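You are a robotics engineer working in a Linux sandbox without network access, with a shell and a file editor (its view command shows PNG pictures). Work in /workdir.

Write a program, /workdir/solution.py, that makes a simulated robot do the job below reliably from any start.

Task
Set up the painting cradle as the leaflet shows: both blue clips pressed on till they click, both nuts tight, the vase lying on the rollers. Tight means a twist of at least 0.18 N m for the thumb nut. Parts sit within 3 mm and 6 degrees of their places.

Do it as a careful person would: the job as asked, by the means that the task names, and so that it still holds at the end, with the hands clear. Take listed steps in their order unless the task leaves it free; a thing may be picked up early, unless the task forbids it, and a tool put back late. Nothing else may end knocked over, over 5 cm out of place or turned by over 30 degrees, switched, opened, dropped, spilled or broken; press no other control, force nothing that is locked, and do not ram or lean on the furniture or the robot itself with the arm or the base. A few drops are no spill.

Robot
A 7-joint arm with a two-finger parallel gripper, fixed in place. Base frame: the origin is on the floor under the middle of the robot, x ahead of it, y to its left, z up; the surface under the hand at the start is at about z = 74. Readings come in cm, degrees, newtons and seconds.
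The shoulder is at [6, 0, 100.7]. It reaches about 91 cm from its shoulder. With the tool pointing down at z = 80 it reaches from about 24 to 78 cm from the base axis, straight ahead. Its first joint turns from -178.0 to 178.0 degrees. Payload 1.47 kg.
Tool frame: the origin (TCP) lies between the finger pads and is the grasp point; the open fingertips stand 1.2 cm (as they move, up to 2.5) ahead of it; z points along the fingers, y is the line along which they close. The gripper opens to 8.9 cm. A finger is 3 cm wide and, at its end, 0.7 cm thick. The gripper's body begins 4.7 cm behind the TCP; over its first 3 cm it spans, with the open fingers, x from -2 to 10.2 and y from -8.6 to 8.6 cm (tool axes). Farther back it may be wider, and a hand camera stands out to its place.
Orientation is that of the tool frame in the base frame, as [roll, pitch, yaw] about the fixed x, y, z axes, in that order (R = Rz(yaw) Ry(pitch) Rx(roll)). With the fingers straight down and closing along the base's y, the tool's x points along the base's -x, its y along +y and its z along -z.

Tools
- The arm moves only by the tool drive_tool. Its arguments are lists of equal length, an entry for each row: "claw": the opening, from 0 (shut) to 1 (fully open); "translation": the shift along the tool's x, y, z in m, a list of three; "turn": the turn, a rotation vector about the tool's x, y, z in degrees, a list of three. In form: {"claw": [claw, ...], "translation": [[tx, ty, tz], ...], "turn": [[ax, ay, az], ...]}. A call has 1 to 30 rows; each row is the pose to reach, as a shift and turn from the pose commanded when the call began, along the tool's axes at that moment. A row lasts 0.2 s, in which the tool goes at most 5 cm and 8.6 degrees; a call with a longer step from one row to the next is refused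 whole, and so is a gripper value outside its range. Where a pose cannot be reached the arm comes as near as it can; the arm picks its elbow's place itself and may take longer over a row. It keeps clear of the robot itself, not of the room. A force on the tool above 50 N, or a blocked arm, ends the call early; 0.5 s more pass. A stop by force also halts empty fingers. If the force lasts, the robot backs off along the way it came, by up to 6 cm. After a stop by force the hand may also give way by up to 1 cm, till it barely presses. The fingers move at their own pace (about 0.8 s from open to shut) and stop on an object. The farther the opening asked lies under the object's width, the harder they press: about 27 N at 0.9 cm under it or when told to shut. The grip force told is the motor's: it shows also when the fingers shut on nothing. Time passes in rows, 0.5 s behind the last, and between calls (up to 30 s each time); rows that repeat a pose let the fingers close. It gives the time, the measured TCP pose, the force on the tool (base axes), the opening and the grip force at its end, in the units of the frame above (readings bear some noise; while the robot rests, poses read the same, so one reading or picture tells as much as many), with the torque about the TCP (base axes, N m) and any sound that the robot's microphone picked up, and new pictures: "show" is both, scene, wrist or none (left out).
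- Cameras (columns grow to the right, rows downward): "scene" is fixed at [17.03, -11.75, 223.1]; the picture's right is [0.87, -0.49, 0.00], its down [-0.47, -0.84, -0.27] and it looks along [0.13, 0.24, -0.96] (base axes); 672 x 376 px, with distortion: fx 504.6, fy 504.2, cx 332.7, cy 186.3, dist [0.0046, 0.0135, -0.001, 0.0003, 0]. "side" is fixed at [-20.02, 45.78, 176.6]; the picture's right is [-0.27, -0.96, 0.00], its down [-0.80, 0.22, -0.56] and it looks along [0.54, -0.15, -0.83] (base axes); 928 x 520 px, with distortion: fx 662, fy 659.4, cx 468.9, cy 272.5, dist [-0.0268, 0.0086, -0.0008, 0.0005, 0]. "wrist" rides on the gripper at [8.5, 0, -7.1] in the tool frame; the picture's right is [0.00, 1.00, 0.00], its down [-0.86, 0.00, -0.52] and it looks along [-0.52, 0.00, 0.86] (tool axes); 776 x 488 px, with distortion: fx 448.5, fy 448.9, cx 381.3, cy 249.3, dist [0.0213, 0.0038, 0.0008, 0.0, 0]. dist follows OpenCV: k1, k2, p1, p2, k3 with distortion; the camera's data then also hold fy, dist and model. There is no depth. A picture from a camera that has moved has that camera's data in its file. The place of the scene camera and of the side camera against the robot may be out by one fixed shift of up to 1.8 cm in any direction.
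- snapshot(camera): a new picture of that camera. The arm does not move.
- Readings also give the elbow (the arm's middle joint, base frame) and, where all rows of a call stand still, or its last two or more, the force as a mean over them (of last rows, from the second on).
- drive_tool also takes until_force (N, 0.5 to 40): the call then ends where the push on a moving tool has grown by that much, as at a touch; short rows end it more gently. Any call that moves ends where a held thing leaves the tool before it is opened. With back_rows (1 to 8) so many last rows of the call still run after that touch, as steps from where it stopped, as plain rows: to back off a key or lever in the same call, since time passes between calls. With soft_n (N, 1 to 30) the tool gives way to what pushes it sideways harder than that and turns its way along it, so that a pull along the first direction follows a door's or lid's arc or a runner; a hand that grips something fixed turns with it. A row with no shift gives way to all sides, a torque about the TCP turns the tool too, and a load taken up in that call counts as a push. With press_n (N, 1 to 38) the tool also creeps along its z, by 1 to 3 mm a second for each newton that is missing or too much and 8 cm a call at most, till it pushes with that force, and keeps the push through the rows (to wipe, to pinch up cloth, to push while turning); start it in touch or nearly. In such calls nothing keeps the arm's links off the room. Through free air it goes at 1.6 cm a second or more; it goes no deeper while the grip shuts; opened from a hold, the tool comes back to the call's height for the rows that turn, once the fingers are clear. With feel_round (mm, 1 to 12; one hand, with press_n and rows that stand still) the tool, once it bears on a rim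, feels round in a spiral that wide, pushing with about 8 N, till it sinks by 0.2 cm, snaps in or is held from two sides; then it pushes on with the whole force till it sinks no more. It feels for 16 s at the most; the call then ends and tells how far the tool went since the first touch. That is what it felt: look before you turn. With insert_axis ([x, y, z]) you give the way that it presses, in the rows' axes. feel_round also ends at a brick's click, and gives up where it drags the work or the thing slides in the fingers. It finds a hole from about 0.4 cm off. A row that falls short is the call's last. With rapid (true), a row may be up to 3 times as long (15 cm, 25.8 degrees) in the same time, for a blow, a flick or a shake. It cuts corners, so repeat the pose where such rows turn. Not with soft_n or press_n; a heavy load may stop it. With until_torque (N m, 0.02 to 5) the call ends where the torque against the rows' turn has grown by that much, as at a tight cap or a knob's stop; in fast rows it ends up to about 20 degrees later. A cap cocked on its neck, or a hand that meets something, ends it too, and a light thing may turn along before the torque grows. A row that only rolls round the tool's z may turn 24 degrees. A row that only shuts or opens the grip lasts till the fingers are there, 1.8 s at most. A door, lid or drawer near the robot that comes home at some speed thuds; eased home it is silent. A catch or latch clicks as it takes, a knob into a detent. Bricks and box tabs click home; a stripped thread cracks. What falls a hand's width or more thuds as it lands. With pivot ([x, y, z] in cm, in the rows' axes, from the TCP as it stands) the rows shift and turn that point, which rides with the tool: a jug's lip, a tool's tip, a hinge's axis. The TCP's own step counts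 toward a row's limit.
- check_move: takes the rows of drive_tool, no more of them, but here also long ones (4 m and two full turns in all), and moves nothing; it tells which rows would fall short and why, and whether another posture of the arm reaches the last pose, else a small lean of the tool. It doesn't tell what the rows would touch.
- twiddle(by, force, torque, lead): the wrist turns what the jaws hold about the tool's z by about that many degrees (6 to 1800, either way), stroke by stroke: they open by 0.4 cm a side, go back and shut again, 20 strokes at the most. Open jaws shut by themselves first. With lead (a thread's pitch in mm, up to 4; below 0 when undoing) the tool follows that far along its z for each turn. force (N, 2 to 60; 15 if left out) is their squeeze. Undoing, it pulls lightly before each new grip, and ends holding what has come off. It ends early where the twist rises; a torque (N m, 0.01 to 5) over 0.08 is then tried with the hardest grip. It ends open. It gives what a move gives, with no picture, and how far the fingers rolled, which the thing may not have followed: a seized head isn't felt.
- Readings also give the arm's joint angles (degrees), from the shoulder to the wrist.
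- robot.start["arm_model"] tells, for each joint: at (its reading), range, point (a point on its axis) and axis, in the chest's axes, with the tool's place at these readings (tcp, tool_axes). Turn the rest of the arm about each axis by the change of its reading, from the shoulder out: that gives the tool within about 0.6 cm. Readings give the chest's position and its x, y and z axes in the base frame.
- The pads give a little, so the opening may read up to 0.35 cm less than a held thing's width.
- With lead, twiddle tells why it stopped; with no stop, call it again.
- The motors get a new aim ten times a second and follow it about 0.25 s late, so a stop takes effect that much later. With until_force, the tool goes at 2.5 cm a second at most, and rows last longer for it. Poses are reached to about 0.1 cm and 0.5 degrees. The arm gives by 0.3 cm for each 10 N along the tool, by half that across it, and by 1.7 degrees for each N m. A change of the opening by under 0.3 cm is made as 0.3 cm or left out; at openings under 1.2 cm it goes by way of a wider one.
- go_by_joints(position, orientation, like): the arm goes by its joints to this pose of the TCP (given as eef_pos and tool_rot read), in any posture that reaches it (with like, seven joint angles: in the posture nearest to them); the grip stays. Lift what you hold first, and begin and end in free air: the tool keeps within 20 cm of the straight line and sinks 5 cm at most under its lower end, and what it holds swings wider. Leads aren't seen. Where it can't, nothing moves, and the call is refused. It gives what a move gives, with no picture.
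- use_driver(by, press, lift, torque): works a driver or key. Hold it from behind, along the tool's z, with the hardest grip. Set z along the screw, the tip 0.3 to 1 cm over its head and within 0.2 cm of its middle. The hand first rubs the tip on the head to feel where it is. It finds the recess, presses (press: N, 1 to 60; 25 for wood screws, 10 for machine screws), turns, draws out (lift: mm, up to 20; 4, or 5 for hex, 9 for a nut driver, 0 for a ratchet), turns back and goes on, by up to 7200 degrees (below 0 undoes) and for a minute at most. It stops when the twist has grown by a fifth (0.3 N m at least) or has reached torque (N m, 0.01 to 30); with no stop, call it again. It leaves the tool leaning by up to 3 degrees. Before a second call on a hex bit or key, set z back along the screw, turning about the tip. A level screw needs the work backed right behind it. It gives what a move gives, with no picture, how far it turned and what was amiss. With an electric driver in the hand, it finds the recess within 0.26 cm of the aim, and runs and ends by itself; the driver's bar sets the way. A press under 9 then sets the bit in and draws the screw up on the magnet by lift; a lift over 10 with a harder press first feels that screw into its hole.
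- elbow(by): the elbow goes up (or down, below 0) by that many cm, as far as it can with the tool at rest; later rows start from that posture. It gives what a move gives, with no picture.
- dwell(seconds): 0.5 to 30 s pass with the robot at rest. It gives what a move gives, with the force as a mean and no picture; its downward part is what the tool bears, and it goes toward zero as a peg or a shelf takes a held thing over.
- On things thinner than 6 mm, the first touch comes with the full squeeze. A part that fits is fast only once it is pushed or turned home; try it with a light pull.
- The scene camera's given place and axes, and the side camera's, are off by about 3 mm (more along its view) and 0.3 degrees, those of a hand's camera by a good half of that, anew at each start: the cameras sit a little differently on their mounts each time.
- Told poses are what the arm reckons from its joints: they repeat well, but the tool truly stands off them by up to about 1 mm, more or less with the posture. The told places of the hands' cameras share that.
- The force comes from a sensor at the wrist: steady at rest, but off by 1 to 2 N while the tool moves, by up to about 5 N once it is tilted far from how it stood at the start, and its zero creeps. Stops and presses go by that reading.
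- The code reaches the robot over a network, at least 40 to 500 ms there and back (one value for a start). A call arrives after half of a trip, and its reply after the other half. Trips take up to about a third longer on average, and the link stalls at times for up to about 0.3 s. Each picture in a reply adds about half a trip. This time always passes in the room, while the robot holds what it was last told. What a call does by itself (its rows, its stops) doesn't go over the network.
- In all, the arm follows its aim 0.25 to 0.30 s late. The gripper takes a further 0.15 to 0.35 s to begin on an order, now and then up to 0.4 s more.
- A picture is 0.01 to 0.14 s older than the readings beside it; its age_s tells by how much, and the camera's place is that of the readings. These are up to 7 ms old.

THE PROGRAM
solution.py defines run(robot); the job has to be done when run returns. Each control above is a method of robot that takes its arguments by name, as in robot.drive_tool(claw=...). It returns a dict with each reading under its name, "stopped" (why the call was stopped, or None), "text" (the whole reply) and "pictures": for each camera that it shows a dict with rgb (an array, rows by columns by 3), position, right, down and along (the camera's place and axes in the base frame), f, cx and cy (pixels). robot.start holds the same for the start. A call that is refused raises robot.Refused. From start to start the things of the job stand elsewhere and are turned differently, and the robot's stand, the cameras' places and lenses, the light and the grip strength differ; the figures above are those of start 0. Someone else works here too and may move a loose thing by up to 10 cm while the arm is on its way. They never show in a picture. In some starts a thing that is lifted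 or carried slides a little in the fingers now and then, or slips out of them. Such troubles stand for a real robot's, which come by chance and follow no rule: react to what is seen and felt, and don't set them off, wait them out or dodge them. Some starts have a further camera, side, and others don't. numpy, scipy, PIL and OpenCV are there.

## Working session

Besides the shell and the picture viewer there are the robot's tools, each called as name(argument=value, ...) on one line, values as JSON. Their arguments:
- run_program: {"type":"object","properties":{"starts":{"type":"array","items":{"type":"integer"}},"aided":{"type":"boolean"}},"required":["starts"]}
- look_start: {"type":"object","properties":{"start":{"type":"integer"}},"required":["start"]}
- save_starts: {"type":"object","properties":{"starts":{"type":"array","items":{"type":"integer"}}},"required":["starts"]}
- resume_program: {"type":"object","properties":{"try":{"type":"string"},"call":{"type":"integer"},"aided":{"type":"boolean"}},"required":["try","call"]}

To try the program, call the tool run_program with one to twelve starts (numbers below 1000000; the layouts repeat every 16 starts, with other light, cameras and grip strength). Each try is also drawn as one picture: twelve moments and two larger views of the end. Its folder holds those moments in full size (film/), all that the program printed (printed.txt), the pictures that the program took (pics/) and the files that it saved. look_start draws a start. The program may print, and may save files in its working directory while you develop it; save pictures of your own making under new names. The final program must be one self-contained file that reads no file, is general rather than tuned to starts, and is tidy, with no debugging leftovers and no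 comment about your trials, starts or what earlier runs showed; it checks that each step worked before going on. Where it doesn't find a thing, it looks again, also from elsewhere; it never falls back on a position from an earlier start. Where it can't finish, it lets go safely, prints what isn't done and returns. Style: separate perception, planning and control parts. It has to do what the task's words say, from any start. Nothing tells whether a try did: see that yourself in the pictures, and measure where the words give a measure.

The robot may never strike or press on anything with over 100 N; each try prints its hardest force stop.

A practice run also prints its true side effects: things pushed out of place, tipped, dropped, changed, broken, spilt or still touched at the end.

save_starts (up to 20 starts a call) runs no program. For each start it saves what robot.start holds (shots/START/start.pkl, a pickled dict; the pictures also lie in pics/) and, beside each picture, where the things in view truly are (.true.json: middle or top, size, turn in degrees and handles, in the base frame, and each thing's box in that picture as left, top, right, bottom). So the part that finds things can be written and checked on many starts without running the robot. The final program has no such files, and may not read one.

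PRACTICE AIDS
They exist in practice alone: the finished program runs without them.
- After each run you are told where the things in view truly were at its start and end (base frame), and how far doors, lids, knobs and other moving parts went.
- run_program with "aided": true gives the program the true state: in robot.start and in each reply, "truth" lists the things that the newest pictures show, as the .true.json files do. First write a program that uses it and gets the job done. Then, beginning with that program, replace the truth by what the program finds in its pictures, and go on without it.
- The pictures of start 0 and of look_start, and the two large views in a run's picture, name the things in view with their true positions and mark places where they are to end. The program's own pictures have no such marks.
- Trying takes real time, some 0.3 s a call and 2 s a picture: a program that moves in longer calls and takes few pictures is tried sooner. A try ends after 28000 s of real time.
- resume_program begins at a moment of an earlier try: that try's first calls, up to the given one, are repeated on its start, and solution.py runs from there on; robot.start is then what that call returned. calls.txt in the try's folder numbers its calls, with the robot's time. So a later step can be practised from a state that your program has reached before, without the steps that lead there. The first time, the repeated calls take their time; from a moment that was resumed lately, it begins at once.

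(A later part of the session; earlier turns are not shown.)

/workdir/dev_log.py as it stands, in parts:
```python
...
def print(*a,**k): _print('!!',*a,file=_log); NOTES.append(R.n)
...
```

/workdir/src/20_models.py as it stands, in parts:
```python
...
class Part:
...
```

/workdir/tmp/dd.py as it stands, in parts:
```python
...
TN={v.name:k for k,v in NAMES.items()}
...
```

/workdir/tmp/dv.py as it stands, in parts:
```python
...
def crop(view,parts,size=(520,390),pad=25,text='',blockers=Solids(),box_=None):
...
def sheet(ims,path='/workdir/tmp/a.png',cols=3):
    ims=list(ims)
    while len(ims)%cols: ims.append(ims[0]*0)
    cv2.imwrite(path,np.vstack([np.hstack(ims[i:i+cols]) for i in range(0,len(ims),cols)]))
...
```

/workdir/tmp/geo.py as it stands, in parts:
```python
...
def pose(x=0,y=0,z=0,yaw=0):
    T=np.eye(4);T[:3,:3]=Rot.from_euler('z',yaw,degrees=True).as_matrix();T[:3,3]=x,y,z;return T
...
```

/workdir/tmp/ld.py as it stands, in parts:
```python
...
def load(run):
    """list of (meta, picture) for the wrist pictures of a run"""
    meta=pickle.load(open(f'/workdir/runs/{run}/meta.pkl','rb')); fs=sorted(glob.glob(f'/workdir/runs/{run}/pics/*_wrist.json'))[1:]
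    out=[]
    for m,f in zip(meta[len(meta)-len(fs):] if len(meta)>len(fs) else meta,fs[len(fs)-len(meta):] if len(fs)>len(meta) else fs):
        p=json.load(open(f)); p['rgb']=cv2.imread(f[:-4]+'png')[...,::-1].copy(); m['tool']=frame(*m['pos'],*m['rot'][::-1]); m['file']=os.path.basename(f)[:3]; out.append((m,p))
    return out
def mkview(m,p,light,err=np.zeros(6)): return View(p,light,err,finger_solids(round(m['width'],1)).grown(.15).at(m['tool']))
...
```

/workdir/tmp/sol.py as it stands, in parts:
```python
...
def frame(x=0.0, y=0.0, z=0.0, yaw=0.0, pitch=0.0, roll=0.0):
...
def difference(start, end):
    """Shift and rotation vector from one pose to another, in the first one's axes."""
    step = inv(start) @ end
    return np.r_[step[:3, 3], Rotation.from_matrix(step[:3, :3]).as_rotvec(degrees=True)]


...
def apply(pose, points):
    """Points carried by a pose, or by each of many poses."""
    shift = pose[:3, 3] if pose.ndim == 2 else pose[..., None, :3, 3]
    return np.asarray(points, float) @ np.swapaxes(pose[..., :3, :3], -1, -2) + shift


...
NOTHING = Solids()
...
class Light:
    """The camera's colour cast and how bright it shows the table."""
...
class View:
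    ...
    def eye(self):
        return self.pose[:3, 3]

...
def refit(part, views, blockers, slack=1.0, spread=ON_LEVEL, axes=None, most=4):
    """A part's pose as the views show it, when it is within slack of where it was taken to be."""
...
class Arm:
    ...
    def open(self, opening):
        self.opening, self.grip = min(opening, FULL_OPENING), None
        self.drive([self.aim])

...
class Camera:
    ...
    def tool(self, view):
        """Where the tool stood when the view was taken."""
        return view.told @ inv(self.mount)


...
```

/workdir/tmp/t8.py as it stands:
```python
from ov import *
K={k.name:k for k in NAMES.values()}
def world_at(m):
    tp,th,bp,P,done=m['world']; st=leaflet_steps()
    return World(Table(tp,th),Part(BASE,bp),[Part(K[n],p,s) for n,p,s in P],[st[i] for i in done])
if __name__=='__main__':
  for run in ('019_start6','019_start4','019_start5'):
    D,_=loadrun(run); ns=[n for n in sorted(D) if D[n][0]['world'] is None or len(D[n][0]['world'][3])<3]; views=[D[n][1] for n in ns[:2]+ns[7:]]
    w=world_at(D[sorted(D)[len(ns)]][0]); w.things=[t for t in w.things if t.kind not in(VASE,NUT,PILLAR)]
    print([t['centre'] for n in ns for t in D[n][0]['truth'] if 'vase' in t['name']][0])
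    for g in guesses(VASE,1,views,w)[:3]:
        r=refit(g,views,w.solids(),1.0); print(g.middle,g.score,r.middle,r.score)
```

View /workdir/tmp/a.png

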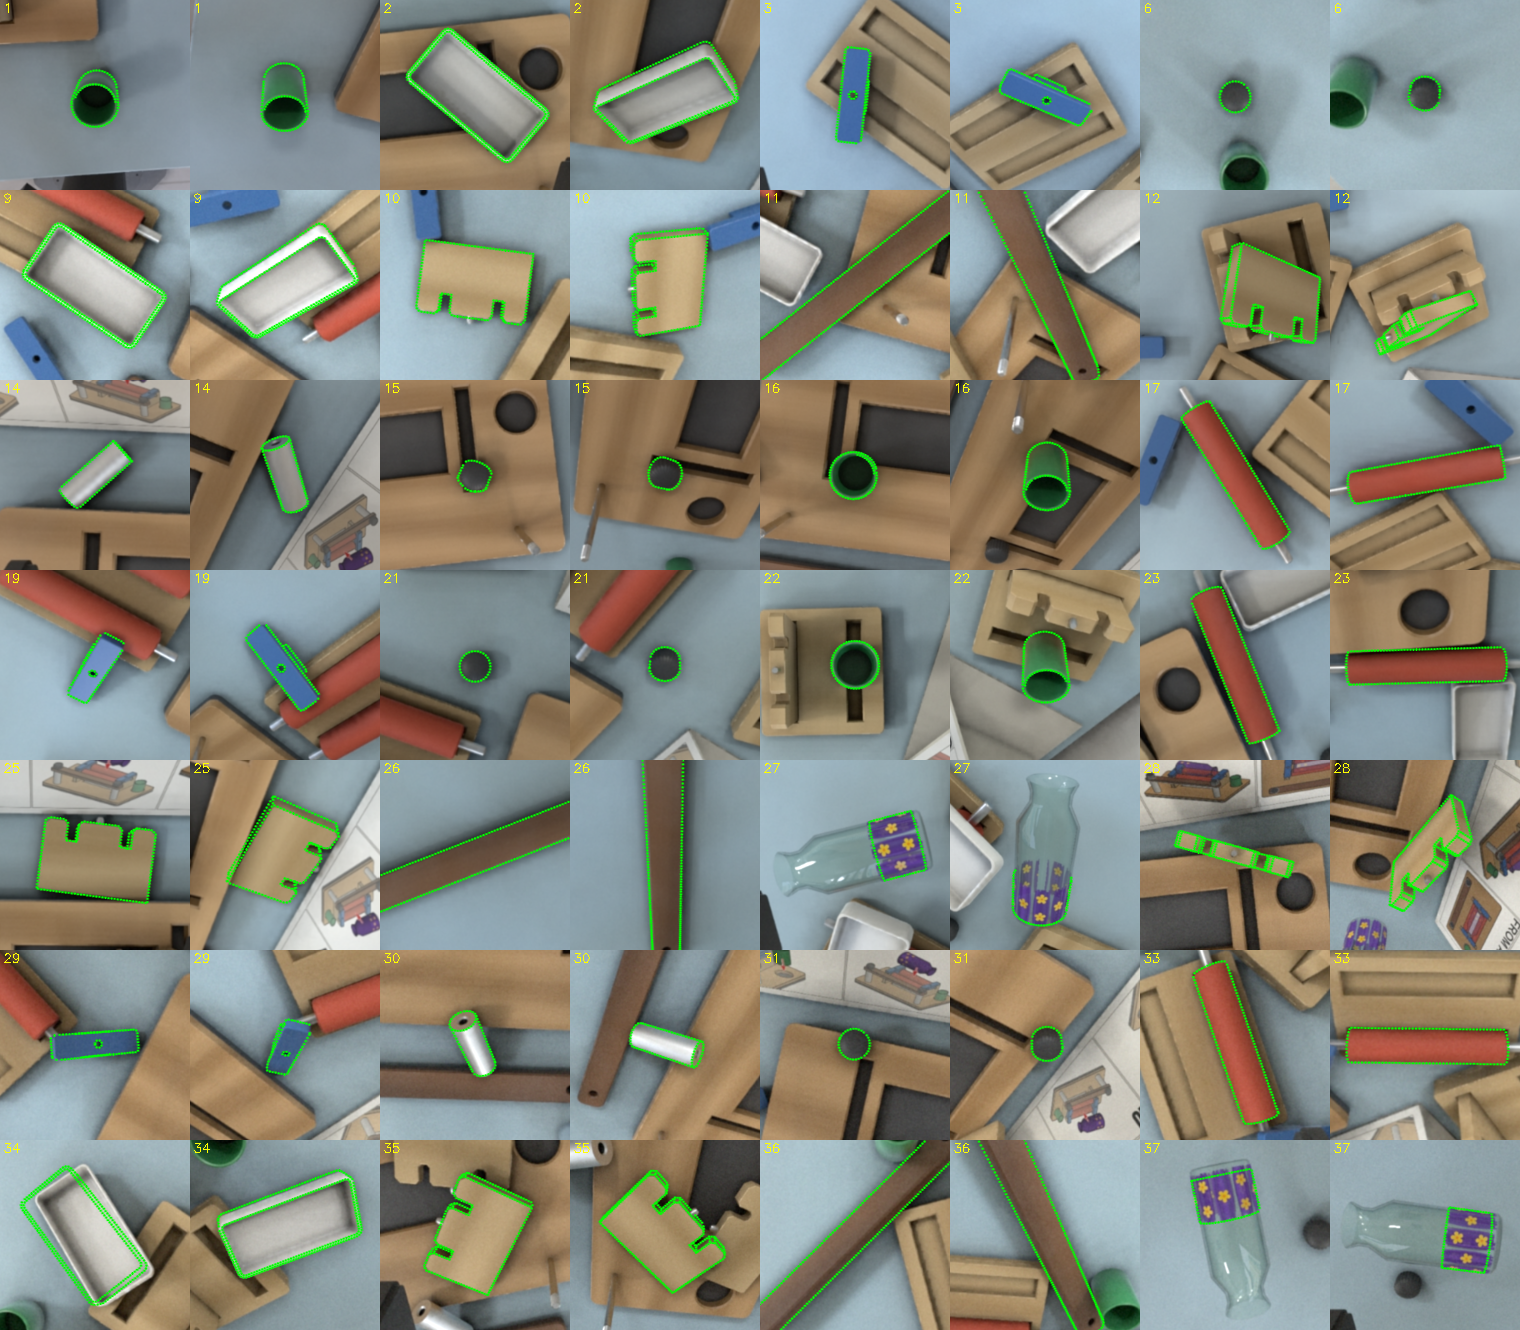

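```bash
cd /workdir/tmp && export OMP_NUM_THREADS=1 OPENBLAS_NUM_THREADS=1 && cat > pairs.py <<'E'
"""picture pairs of a held part"""
from dd import *
def collect(runs):
    out=[]
    for run in runs:
        try: D=load(run); cc,l,e,mount=pickle.load(open(f"/workdir/runs/{run}/cam.pkl",'rb'))
        except Exception: continue
        for i in range(1,len(D)):
            m,p=D[i]; m0,p0=D[i-1]
            if m['held'] and not m0['held'] and not m['label'] and m['truth']:
                k=K[m['held'][0]]; offs=[]
                for mm in (m0,m):
                    c=apply(mm['tool']@m['held'][1],k.middle); ts=[t for t in mm['truth'] if t['name']==TN[k.name]]
                    if ts: t=min(ts,key=lambda t:norm(c-t['centre'])); offs.append(((t['centre']-c)@mm['tool'][:3,:3],t['tilt']))
                if len(offs)==2: out.append(dict(run=run,n=m['n'],kind=k.name,held=m['held'][1],pics=[(dict(tool=a['tool'],width=a['width']),b) for a,b in ((m0,p0),(m,p))],cam=(cc,l,e,mount),d=offs[1][0]-offs[0][0],tilt=(offs[0][1],offs[1][1])))
    return out
if __name__=='__main__':
    P=collect([os.path.basename(d) for a in sys.argv[1:] for d in sorted(glob.glob(f'/workdir/runs/{a}*'))]); pickle.dump(P,open('pairs.pkl','wb')); print(len(P))
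E
python pairs.py 018 019; cat > t10.py <<'E'
from dd import *
P=pickle.load(open('pairs.pkl','rb'))
def sightings(c):
    cc,l,e,mount=c['cam']; return [(v:=mkview(m,p,Light(cc,l),e),v.told@inv(mount)) for m,p in c['pics']]
def fit(k,held,v,tool,slack,spread):
    r=refit(Part(k,tool@held),[v],NOTHING,slack,spread,tool@frame(z=1.0)); return Part(k,inv(tool)@r.pose,r.score)
if __name__=='__main__':
  S=(.15,.02,.4,.2,3,.3); by={}
  for c in P:
    k=K[c['kind']]; (v0,t0),(v1,t1)=sightings(c)
    a=fit(k,c['held'],v0,t0,.15,S); bs=[fit(k,frame(z=z)@c['held'],v1,t1,.25,S) for z in (0,.5)]
    b=bs[bs[1].score>bs[0].score+.05]; d=b.middle-a.middle; r=difference(np.eye(4),b.pose@inv(a.pose))[4]
    if norm(c['d'])>.2 or norm(d)>.2 or abs(r)>2: print(c['run'][1:],c['n'],k.name.split()[-1],'true',c['d'][[0,2]].round(2),c['tilt'],'est',d[[0,2]].round(2),f'{r:.1f} s{a.score:.2f} {bs[0].score:.2f} {bs[1].score:.2f}')
    else: by.setdefault(k.name,[]).append([d[0],d[2],r,a.score-b.score])
  for k,v in by.items(): print(k,len(v),np.abs(v).max(axis=0).round(2))
E
python t10.py
```

```text
78Traceback (most recent call last):
  File "/workdir/tmp/t10.py", line 12, in <module>
    b=bs[bs[1].score>bs[0].score+.05]; d=b.middle-a.middle; r=difference(np.eye(4),b.pose@inv(a.pose))[4]
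      ~~^^^^^^^^^^^^^^^^^^^^^^^^^^^^^
TypeError: list indices must be integers or slices, not numpy.bool
```

```bash
cd /workdir/tmp && export OMP_NUM_THREADS=1 OPENBLAS_NUM_THREADS=1 && sed -i 's/bs\[bs\[1\].score>bs\[0\].score+.05\]/bs[int(bs[1].score>bs[0].score+.05)]/' t10.py && python t10.py
```

```text
18_start0 226 nut true [-0.05  0.04] (0, 0) est [ 0.01 -0.02] 3.7 s0.71 0.98 0.18
18_start1 47 pan true [ 0.02 -0.03] (0, 0) est [-0.13 -0.05] -4.3 s0.68 0.59 0.72
18_start2 60 pan true [0.12 0.03] (0, 0) est [-0.05 -0.23] -3.2 s0.60 0.66 0.63
18_start3 91 cheek true [-0.37  0.57] (0, 3) est [-0.28  0.1 ] -2.1 s0.68 0.62 0.57
19_start1 47 pan true [ 0.03 -0.01] (0, 0) est [-0.09 -0.11] -4.1 s0.67 0.74 0.74
19_start1 192 pillar true [-0.1  -0.06] (0, 0) est [-0.06  0.15] 3.0 s0.41 0.57 0.19
19_start1 255 nut true [-0.    0.03] (0, 0) est [ 0.02 -0.02] 3.1 s0.77 0.93 0.22
19_start1 288 vase true [-0.37  0.56] (0, 88) est [0.03 0.51] -0.1 s0.13 0.26 0.26
19_start2 48 pan true [ 0.1  -0.02] (0, 0) est [ 0.06 -0.3 ] -4.0 s0.65 0.67 0.62
19_start2 81 cheek true [1.68 1.48] (1, 50) est [ 0.19 -0.01] -1.3 s0.75 0.10 0.11
19_start3 76 cheek true [0.03 0.  ] (0, 0) est [0.12 0.18] 2.6 s0.58 0.72 0.69
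19_start3 93 cheek true [-0.08  0.  ] (0, 0) est [-0.05 -0.11] -3.4 s0.69 0.71 0.53
19_start3 192 pillar true [-0.04 -0.02] (0, 0) est [-0.   0.7] 0.4 s0.74 0.06 0.12
19_start3 207 rest true [-0.05  0.42] (0, 3) est [0.02 0.43] 3.8 s0.88 0.84 0.84
19_start3 225 nut true [0.06 0.02] (0, 1) est [-0.01 -0.01] 4.5 s0.85 0.98 0.98
19_start3 244 nut true [-0.11  0.04] (0, 0) est [-0.01 -0.  ] 4.7 s0.83 0.92 0.92
19_start3 305 vase true [-0.02  0.05] (0, 90) est [0.01 0.26] 0.5 s0.32 0.13 0.11
19_start4 47 pan true [-0.04 -0.05] (0, 0) est [ 0.04 -0.15] -2.4 s0.61 0.58 0.58
19_start4 157 pan true [-0.02 -0.  ] (0, 0) est [ 0.04 -0.24] -3.5 s0.67 0.57 0.54
19_start5 210 nut true [ 0.02 -0.06] (0, 0) est [-0.02  0.01] 5.1 s0.80 0.98 0.97
19_start5 228 nut true [ 0.02 -0.06] (0, 0) est [-0.02  0.01] 4.0 s0.82 0.87 0.88
19_start6 65 cheek true [-0.04  0.24] (0, 4) est [0.01 0.34] 4.1 s0.66 0.67 0.63
drip pan 7 [0.11 0.03 0.88 0.12]
slotted cheek 9 [0.07 0.11 1.74 0.08]
rubber roller 12 [0.11 0.14 1.7  0.09]
keeper clip 11 [0.11 0.15 0.69 0.13]
rest pillar 7 [0.02 0.01 0.26 0.08]
hand rest 3 [0.01 0.06 0.29 0.03]
thumb nut 2 [0.07 0.11 1.24 0.21]
brush cup 4 [0.05 0.05 0.23 0.14]
vase 1 [0.01 0.06 0.26 0.07]
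```

```bash
cd /workdir/tmp && export OMP_NUM_THREADS=1 OPENBLAS_NUM_THREADS=1 && cat > t11.py <<'E'
from t10 import *
ims=[]
for key in sys.argv[1:]:
    c=[c for c in P if f"{c['run'][1:3]}_{c['run'][9:]}_{c['n']}"==key][0]; k=K[c['kind']]
    for v,t in sightings(c):
        v.blind=v.blind; ims.append(crop(v,[(k,t@c['held'])],(388,300),pad=70,text=key))
sheet(ims,cols=4)
E
python t11.py 18_3_91 19_1_288 19_3_192 19_3_305 19_2_48 19_5_210
```

```text
(no output)
```

View /workdir/tmp/a.png

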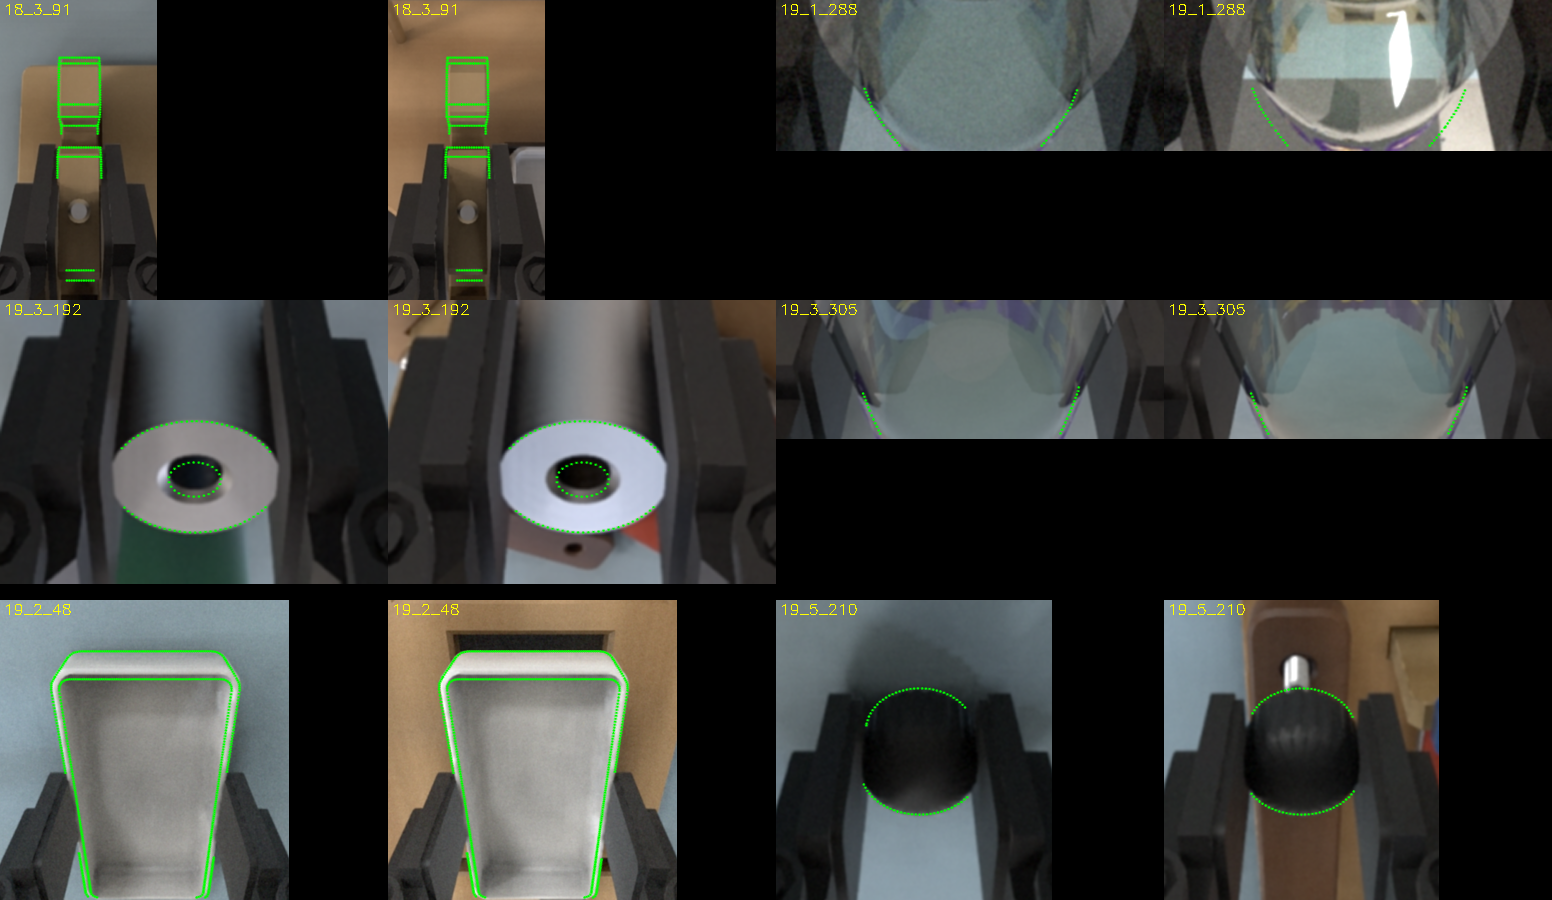

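```bash
cd /workdir && grep -h 'twidd' runs/019_start1/log.txt | head -3 | sed -e 's/ r\[.*J\[[^]]*\]//' | cut -c1-330; grep -h 'feel_round' runs/01[89]*/log.txt | sed -e 's/.*J\[[^]]*\]//' -e 's/[0-9.]\+/N/g' | sort | uniq -c | cut -c1-260; grep -h -B1 'click SHORT' runs/019*/log.txt | grep -v '^--' | sed -e 's/ r\[[^]]*\]//' -e 's/ J\[[^]]*\]//' -e 's/.* F\[/F[/' -e 's/the force on the tool changed.*got/FORCE/' | cut -c1-100 | paste - - | head; grep -h 'twidd' runs/019*/log.txt | grep -o 'rolled[^|]*' | paste -sd' ' | cut -c1-600; grep -B3 'vase is not' runs/020*/log.txt | grep 'sight\|take @' | cut -c1-150
```

```text
  #227 twidd 0 {'by': 1080,'lead': 1.0,'torque': 0.3} t548 p[30.26,34.52,85.92] fingers rolled: 1080.0 | strokes: 7
  #228 twidd 0 {'by': 1080,'lead': 1.0,'torque': 0.3} t611 p[30.23,34.46,85.72] fingers rolled: 950.0 | strokes: 6
  #229 twidd 0 {'by': 1080,'lead': 1.0,'torque': 0.3} t635 p[30.19,34.51,85.65] fingers rolled: 133.0 | strokes: 3 | stopped: the twist at the wrist rose to the torque asked for
      1  the tool went since the first touch: [-N,-N,-N] | stopped in row N: it sank and bears again,or is held from two sides; the commanded pose is now the measured one
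      4  the tool went since the first touch: [N,-N,-N] | stopped in row N: it sank and bears again,or is held from two sides; the commanded pose is now the measured one
      3  the tool went since the first touch: [N,-N,N]
      1  the tool went since the first touch: [N,N,-N] | stopped in row N: it sank and bears again,or is held from two sides; the commanded pose is now the measured one
      9  the tool went since the first touch: [N,N,N]
F[-8.6,-9.0,22.4] w1.92 g24.9 heard: snap	    @143 click SHORT [ 0.    0.04 -0.05] None
!! the clip did not click	    @161 click SHORT [0.21 0.07 0.21] None
F[-9.1,-9.2,27.9] w1.92 g27.6 heard: snap	    @143 click SHORT [ 0.03 -0.01 -0.07] None
!! the clip did not click	    @162 click SHORT [0.11 0.24 0.52] None
F[-6.2,-4.2,22.3] w1.91 g27.7 heard: snap	    @130 click SHORT [0.08 0.07 0.02] None
F[-5.8,-1.7,20.3] w1.91 g28.0 heard: snap	    @148 click SHORT [0.06 0.1  0.01] None
F[-4.8,-7.0,21.9] w1.92 g28.1 heard: snap	    @133 click SHORT [ 0.08  0.02 -0.06] None
rolled: 1080.0  rolled: 950.0  rolled: 133.0  rolled: 980.0  rolled: 900.0  rolled: 284.0  rolled: 1060.0  rolled: 880.0  rolled: 232.0  rolled: 1070.0  rolled: 910.0  rolled: 183.0  rolled: 1080.0  rolled: 960.0  rolled: 137.0  rolled: 990.0  rolled: 900.0  rolled: 282.0 
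runs/020_start0/log.txt-    @239 sight vase s0.00 d[0. 0. 0. 0. 0. 0.] err[-0.22 -0.11  0.16] 0.0 tilt0
runs/020_start0/log.txt:! take @241 Trouble: the vase is not where it was
runs/020_start12/log.txt-    @194 sight vase s0.00 d[0. 0. 0. 0. 0. 0.] err[0.14 0.03 0.04] 0.0 tilt0
runs/020_start12/log.txt:! take @196 Trouble: the vase is not where it was
```

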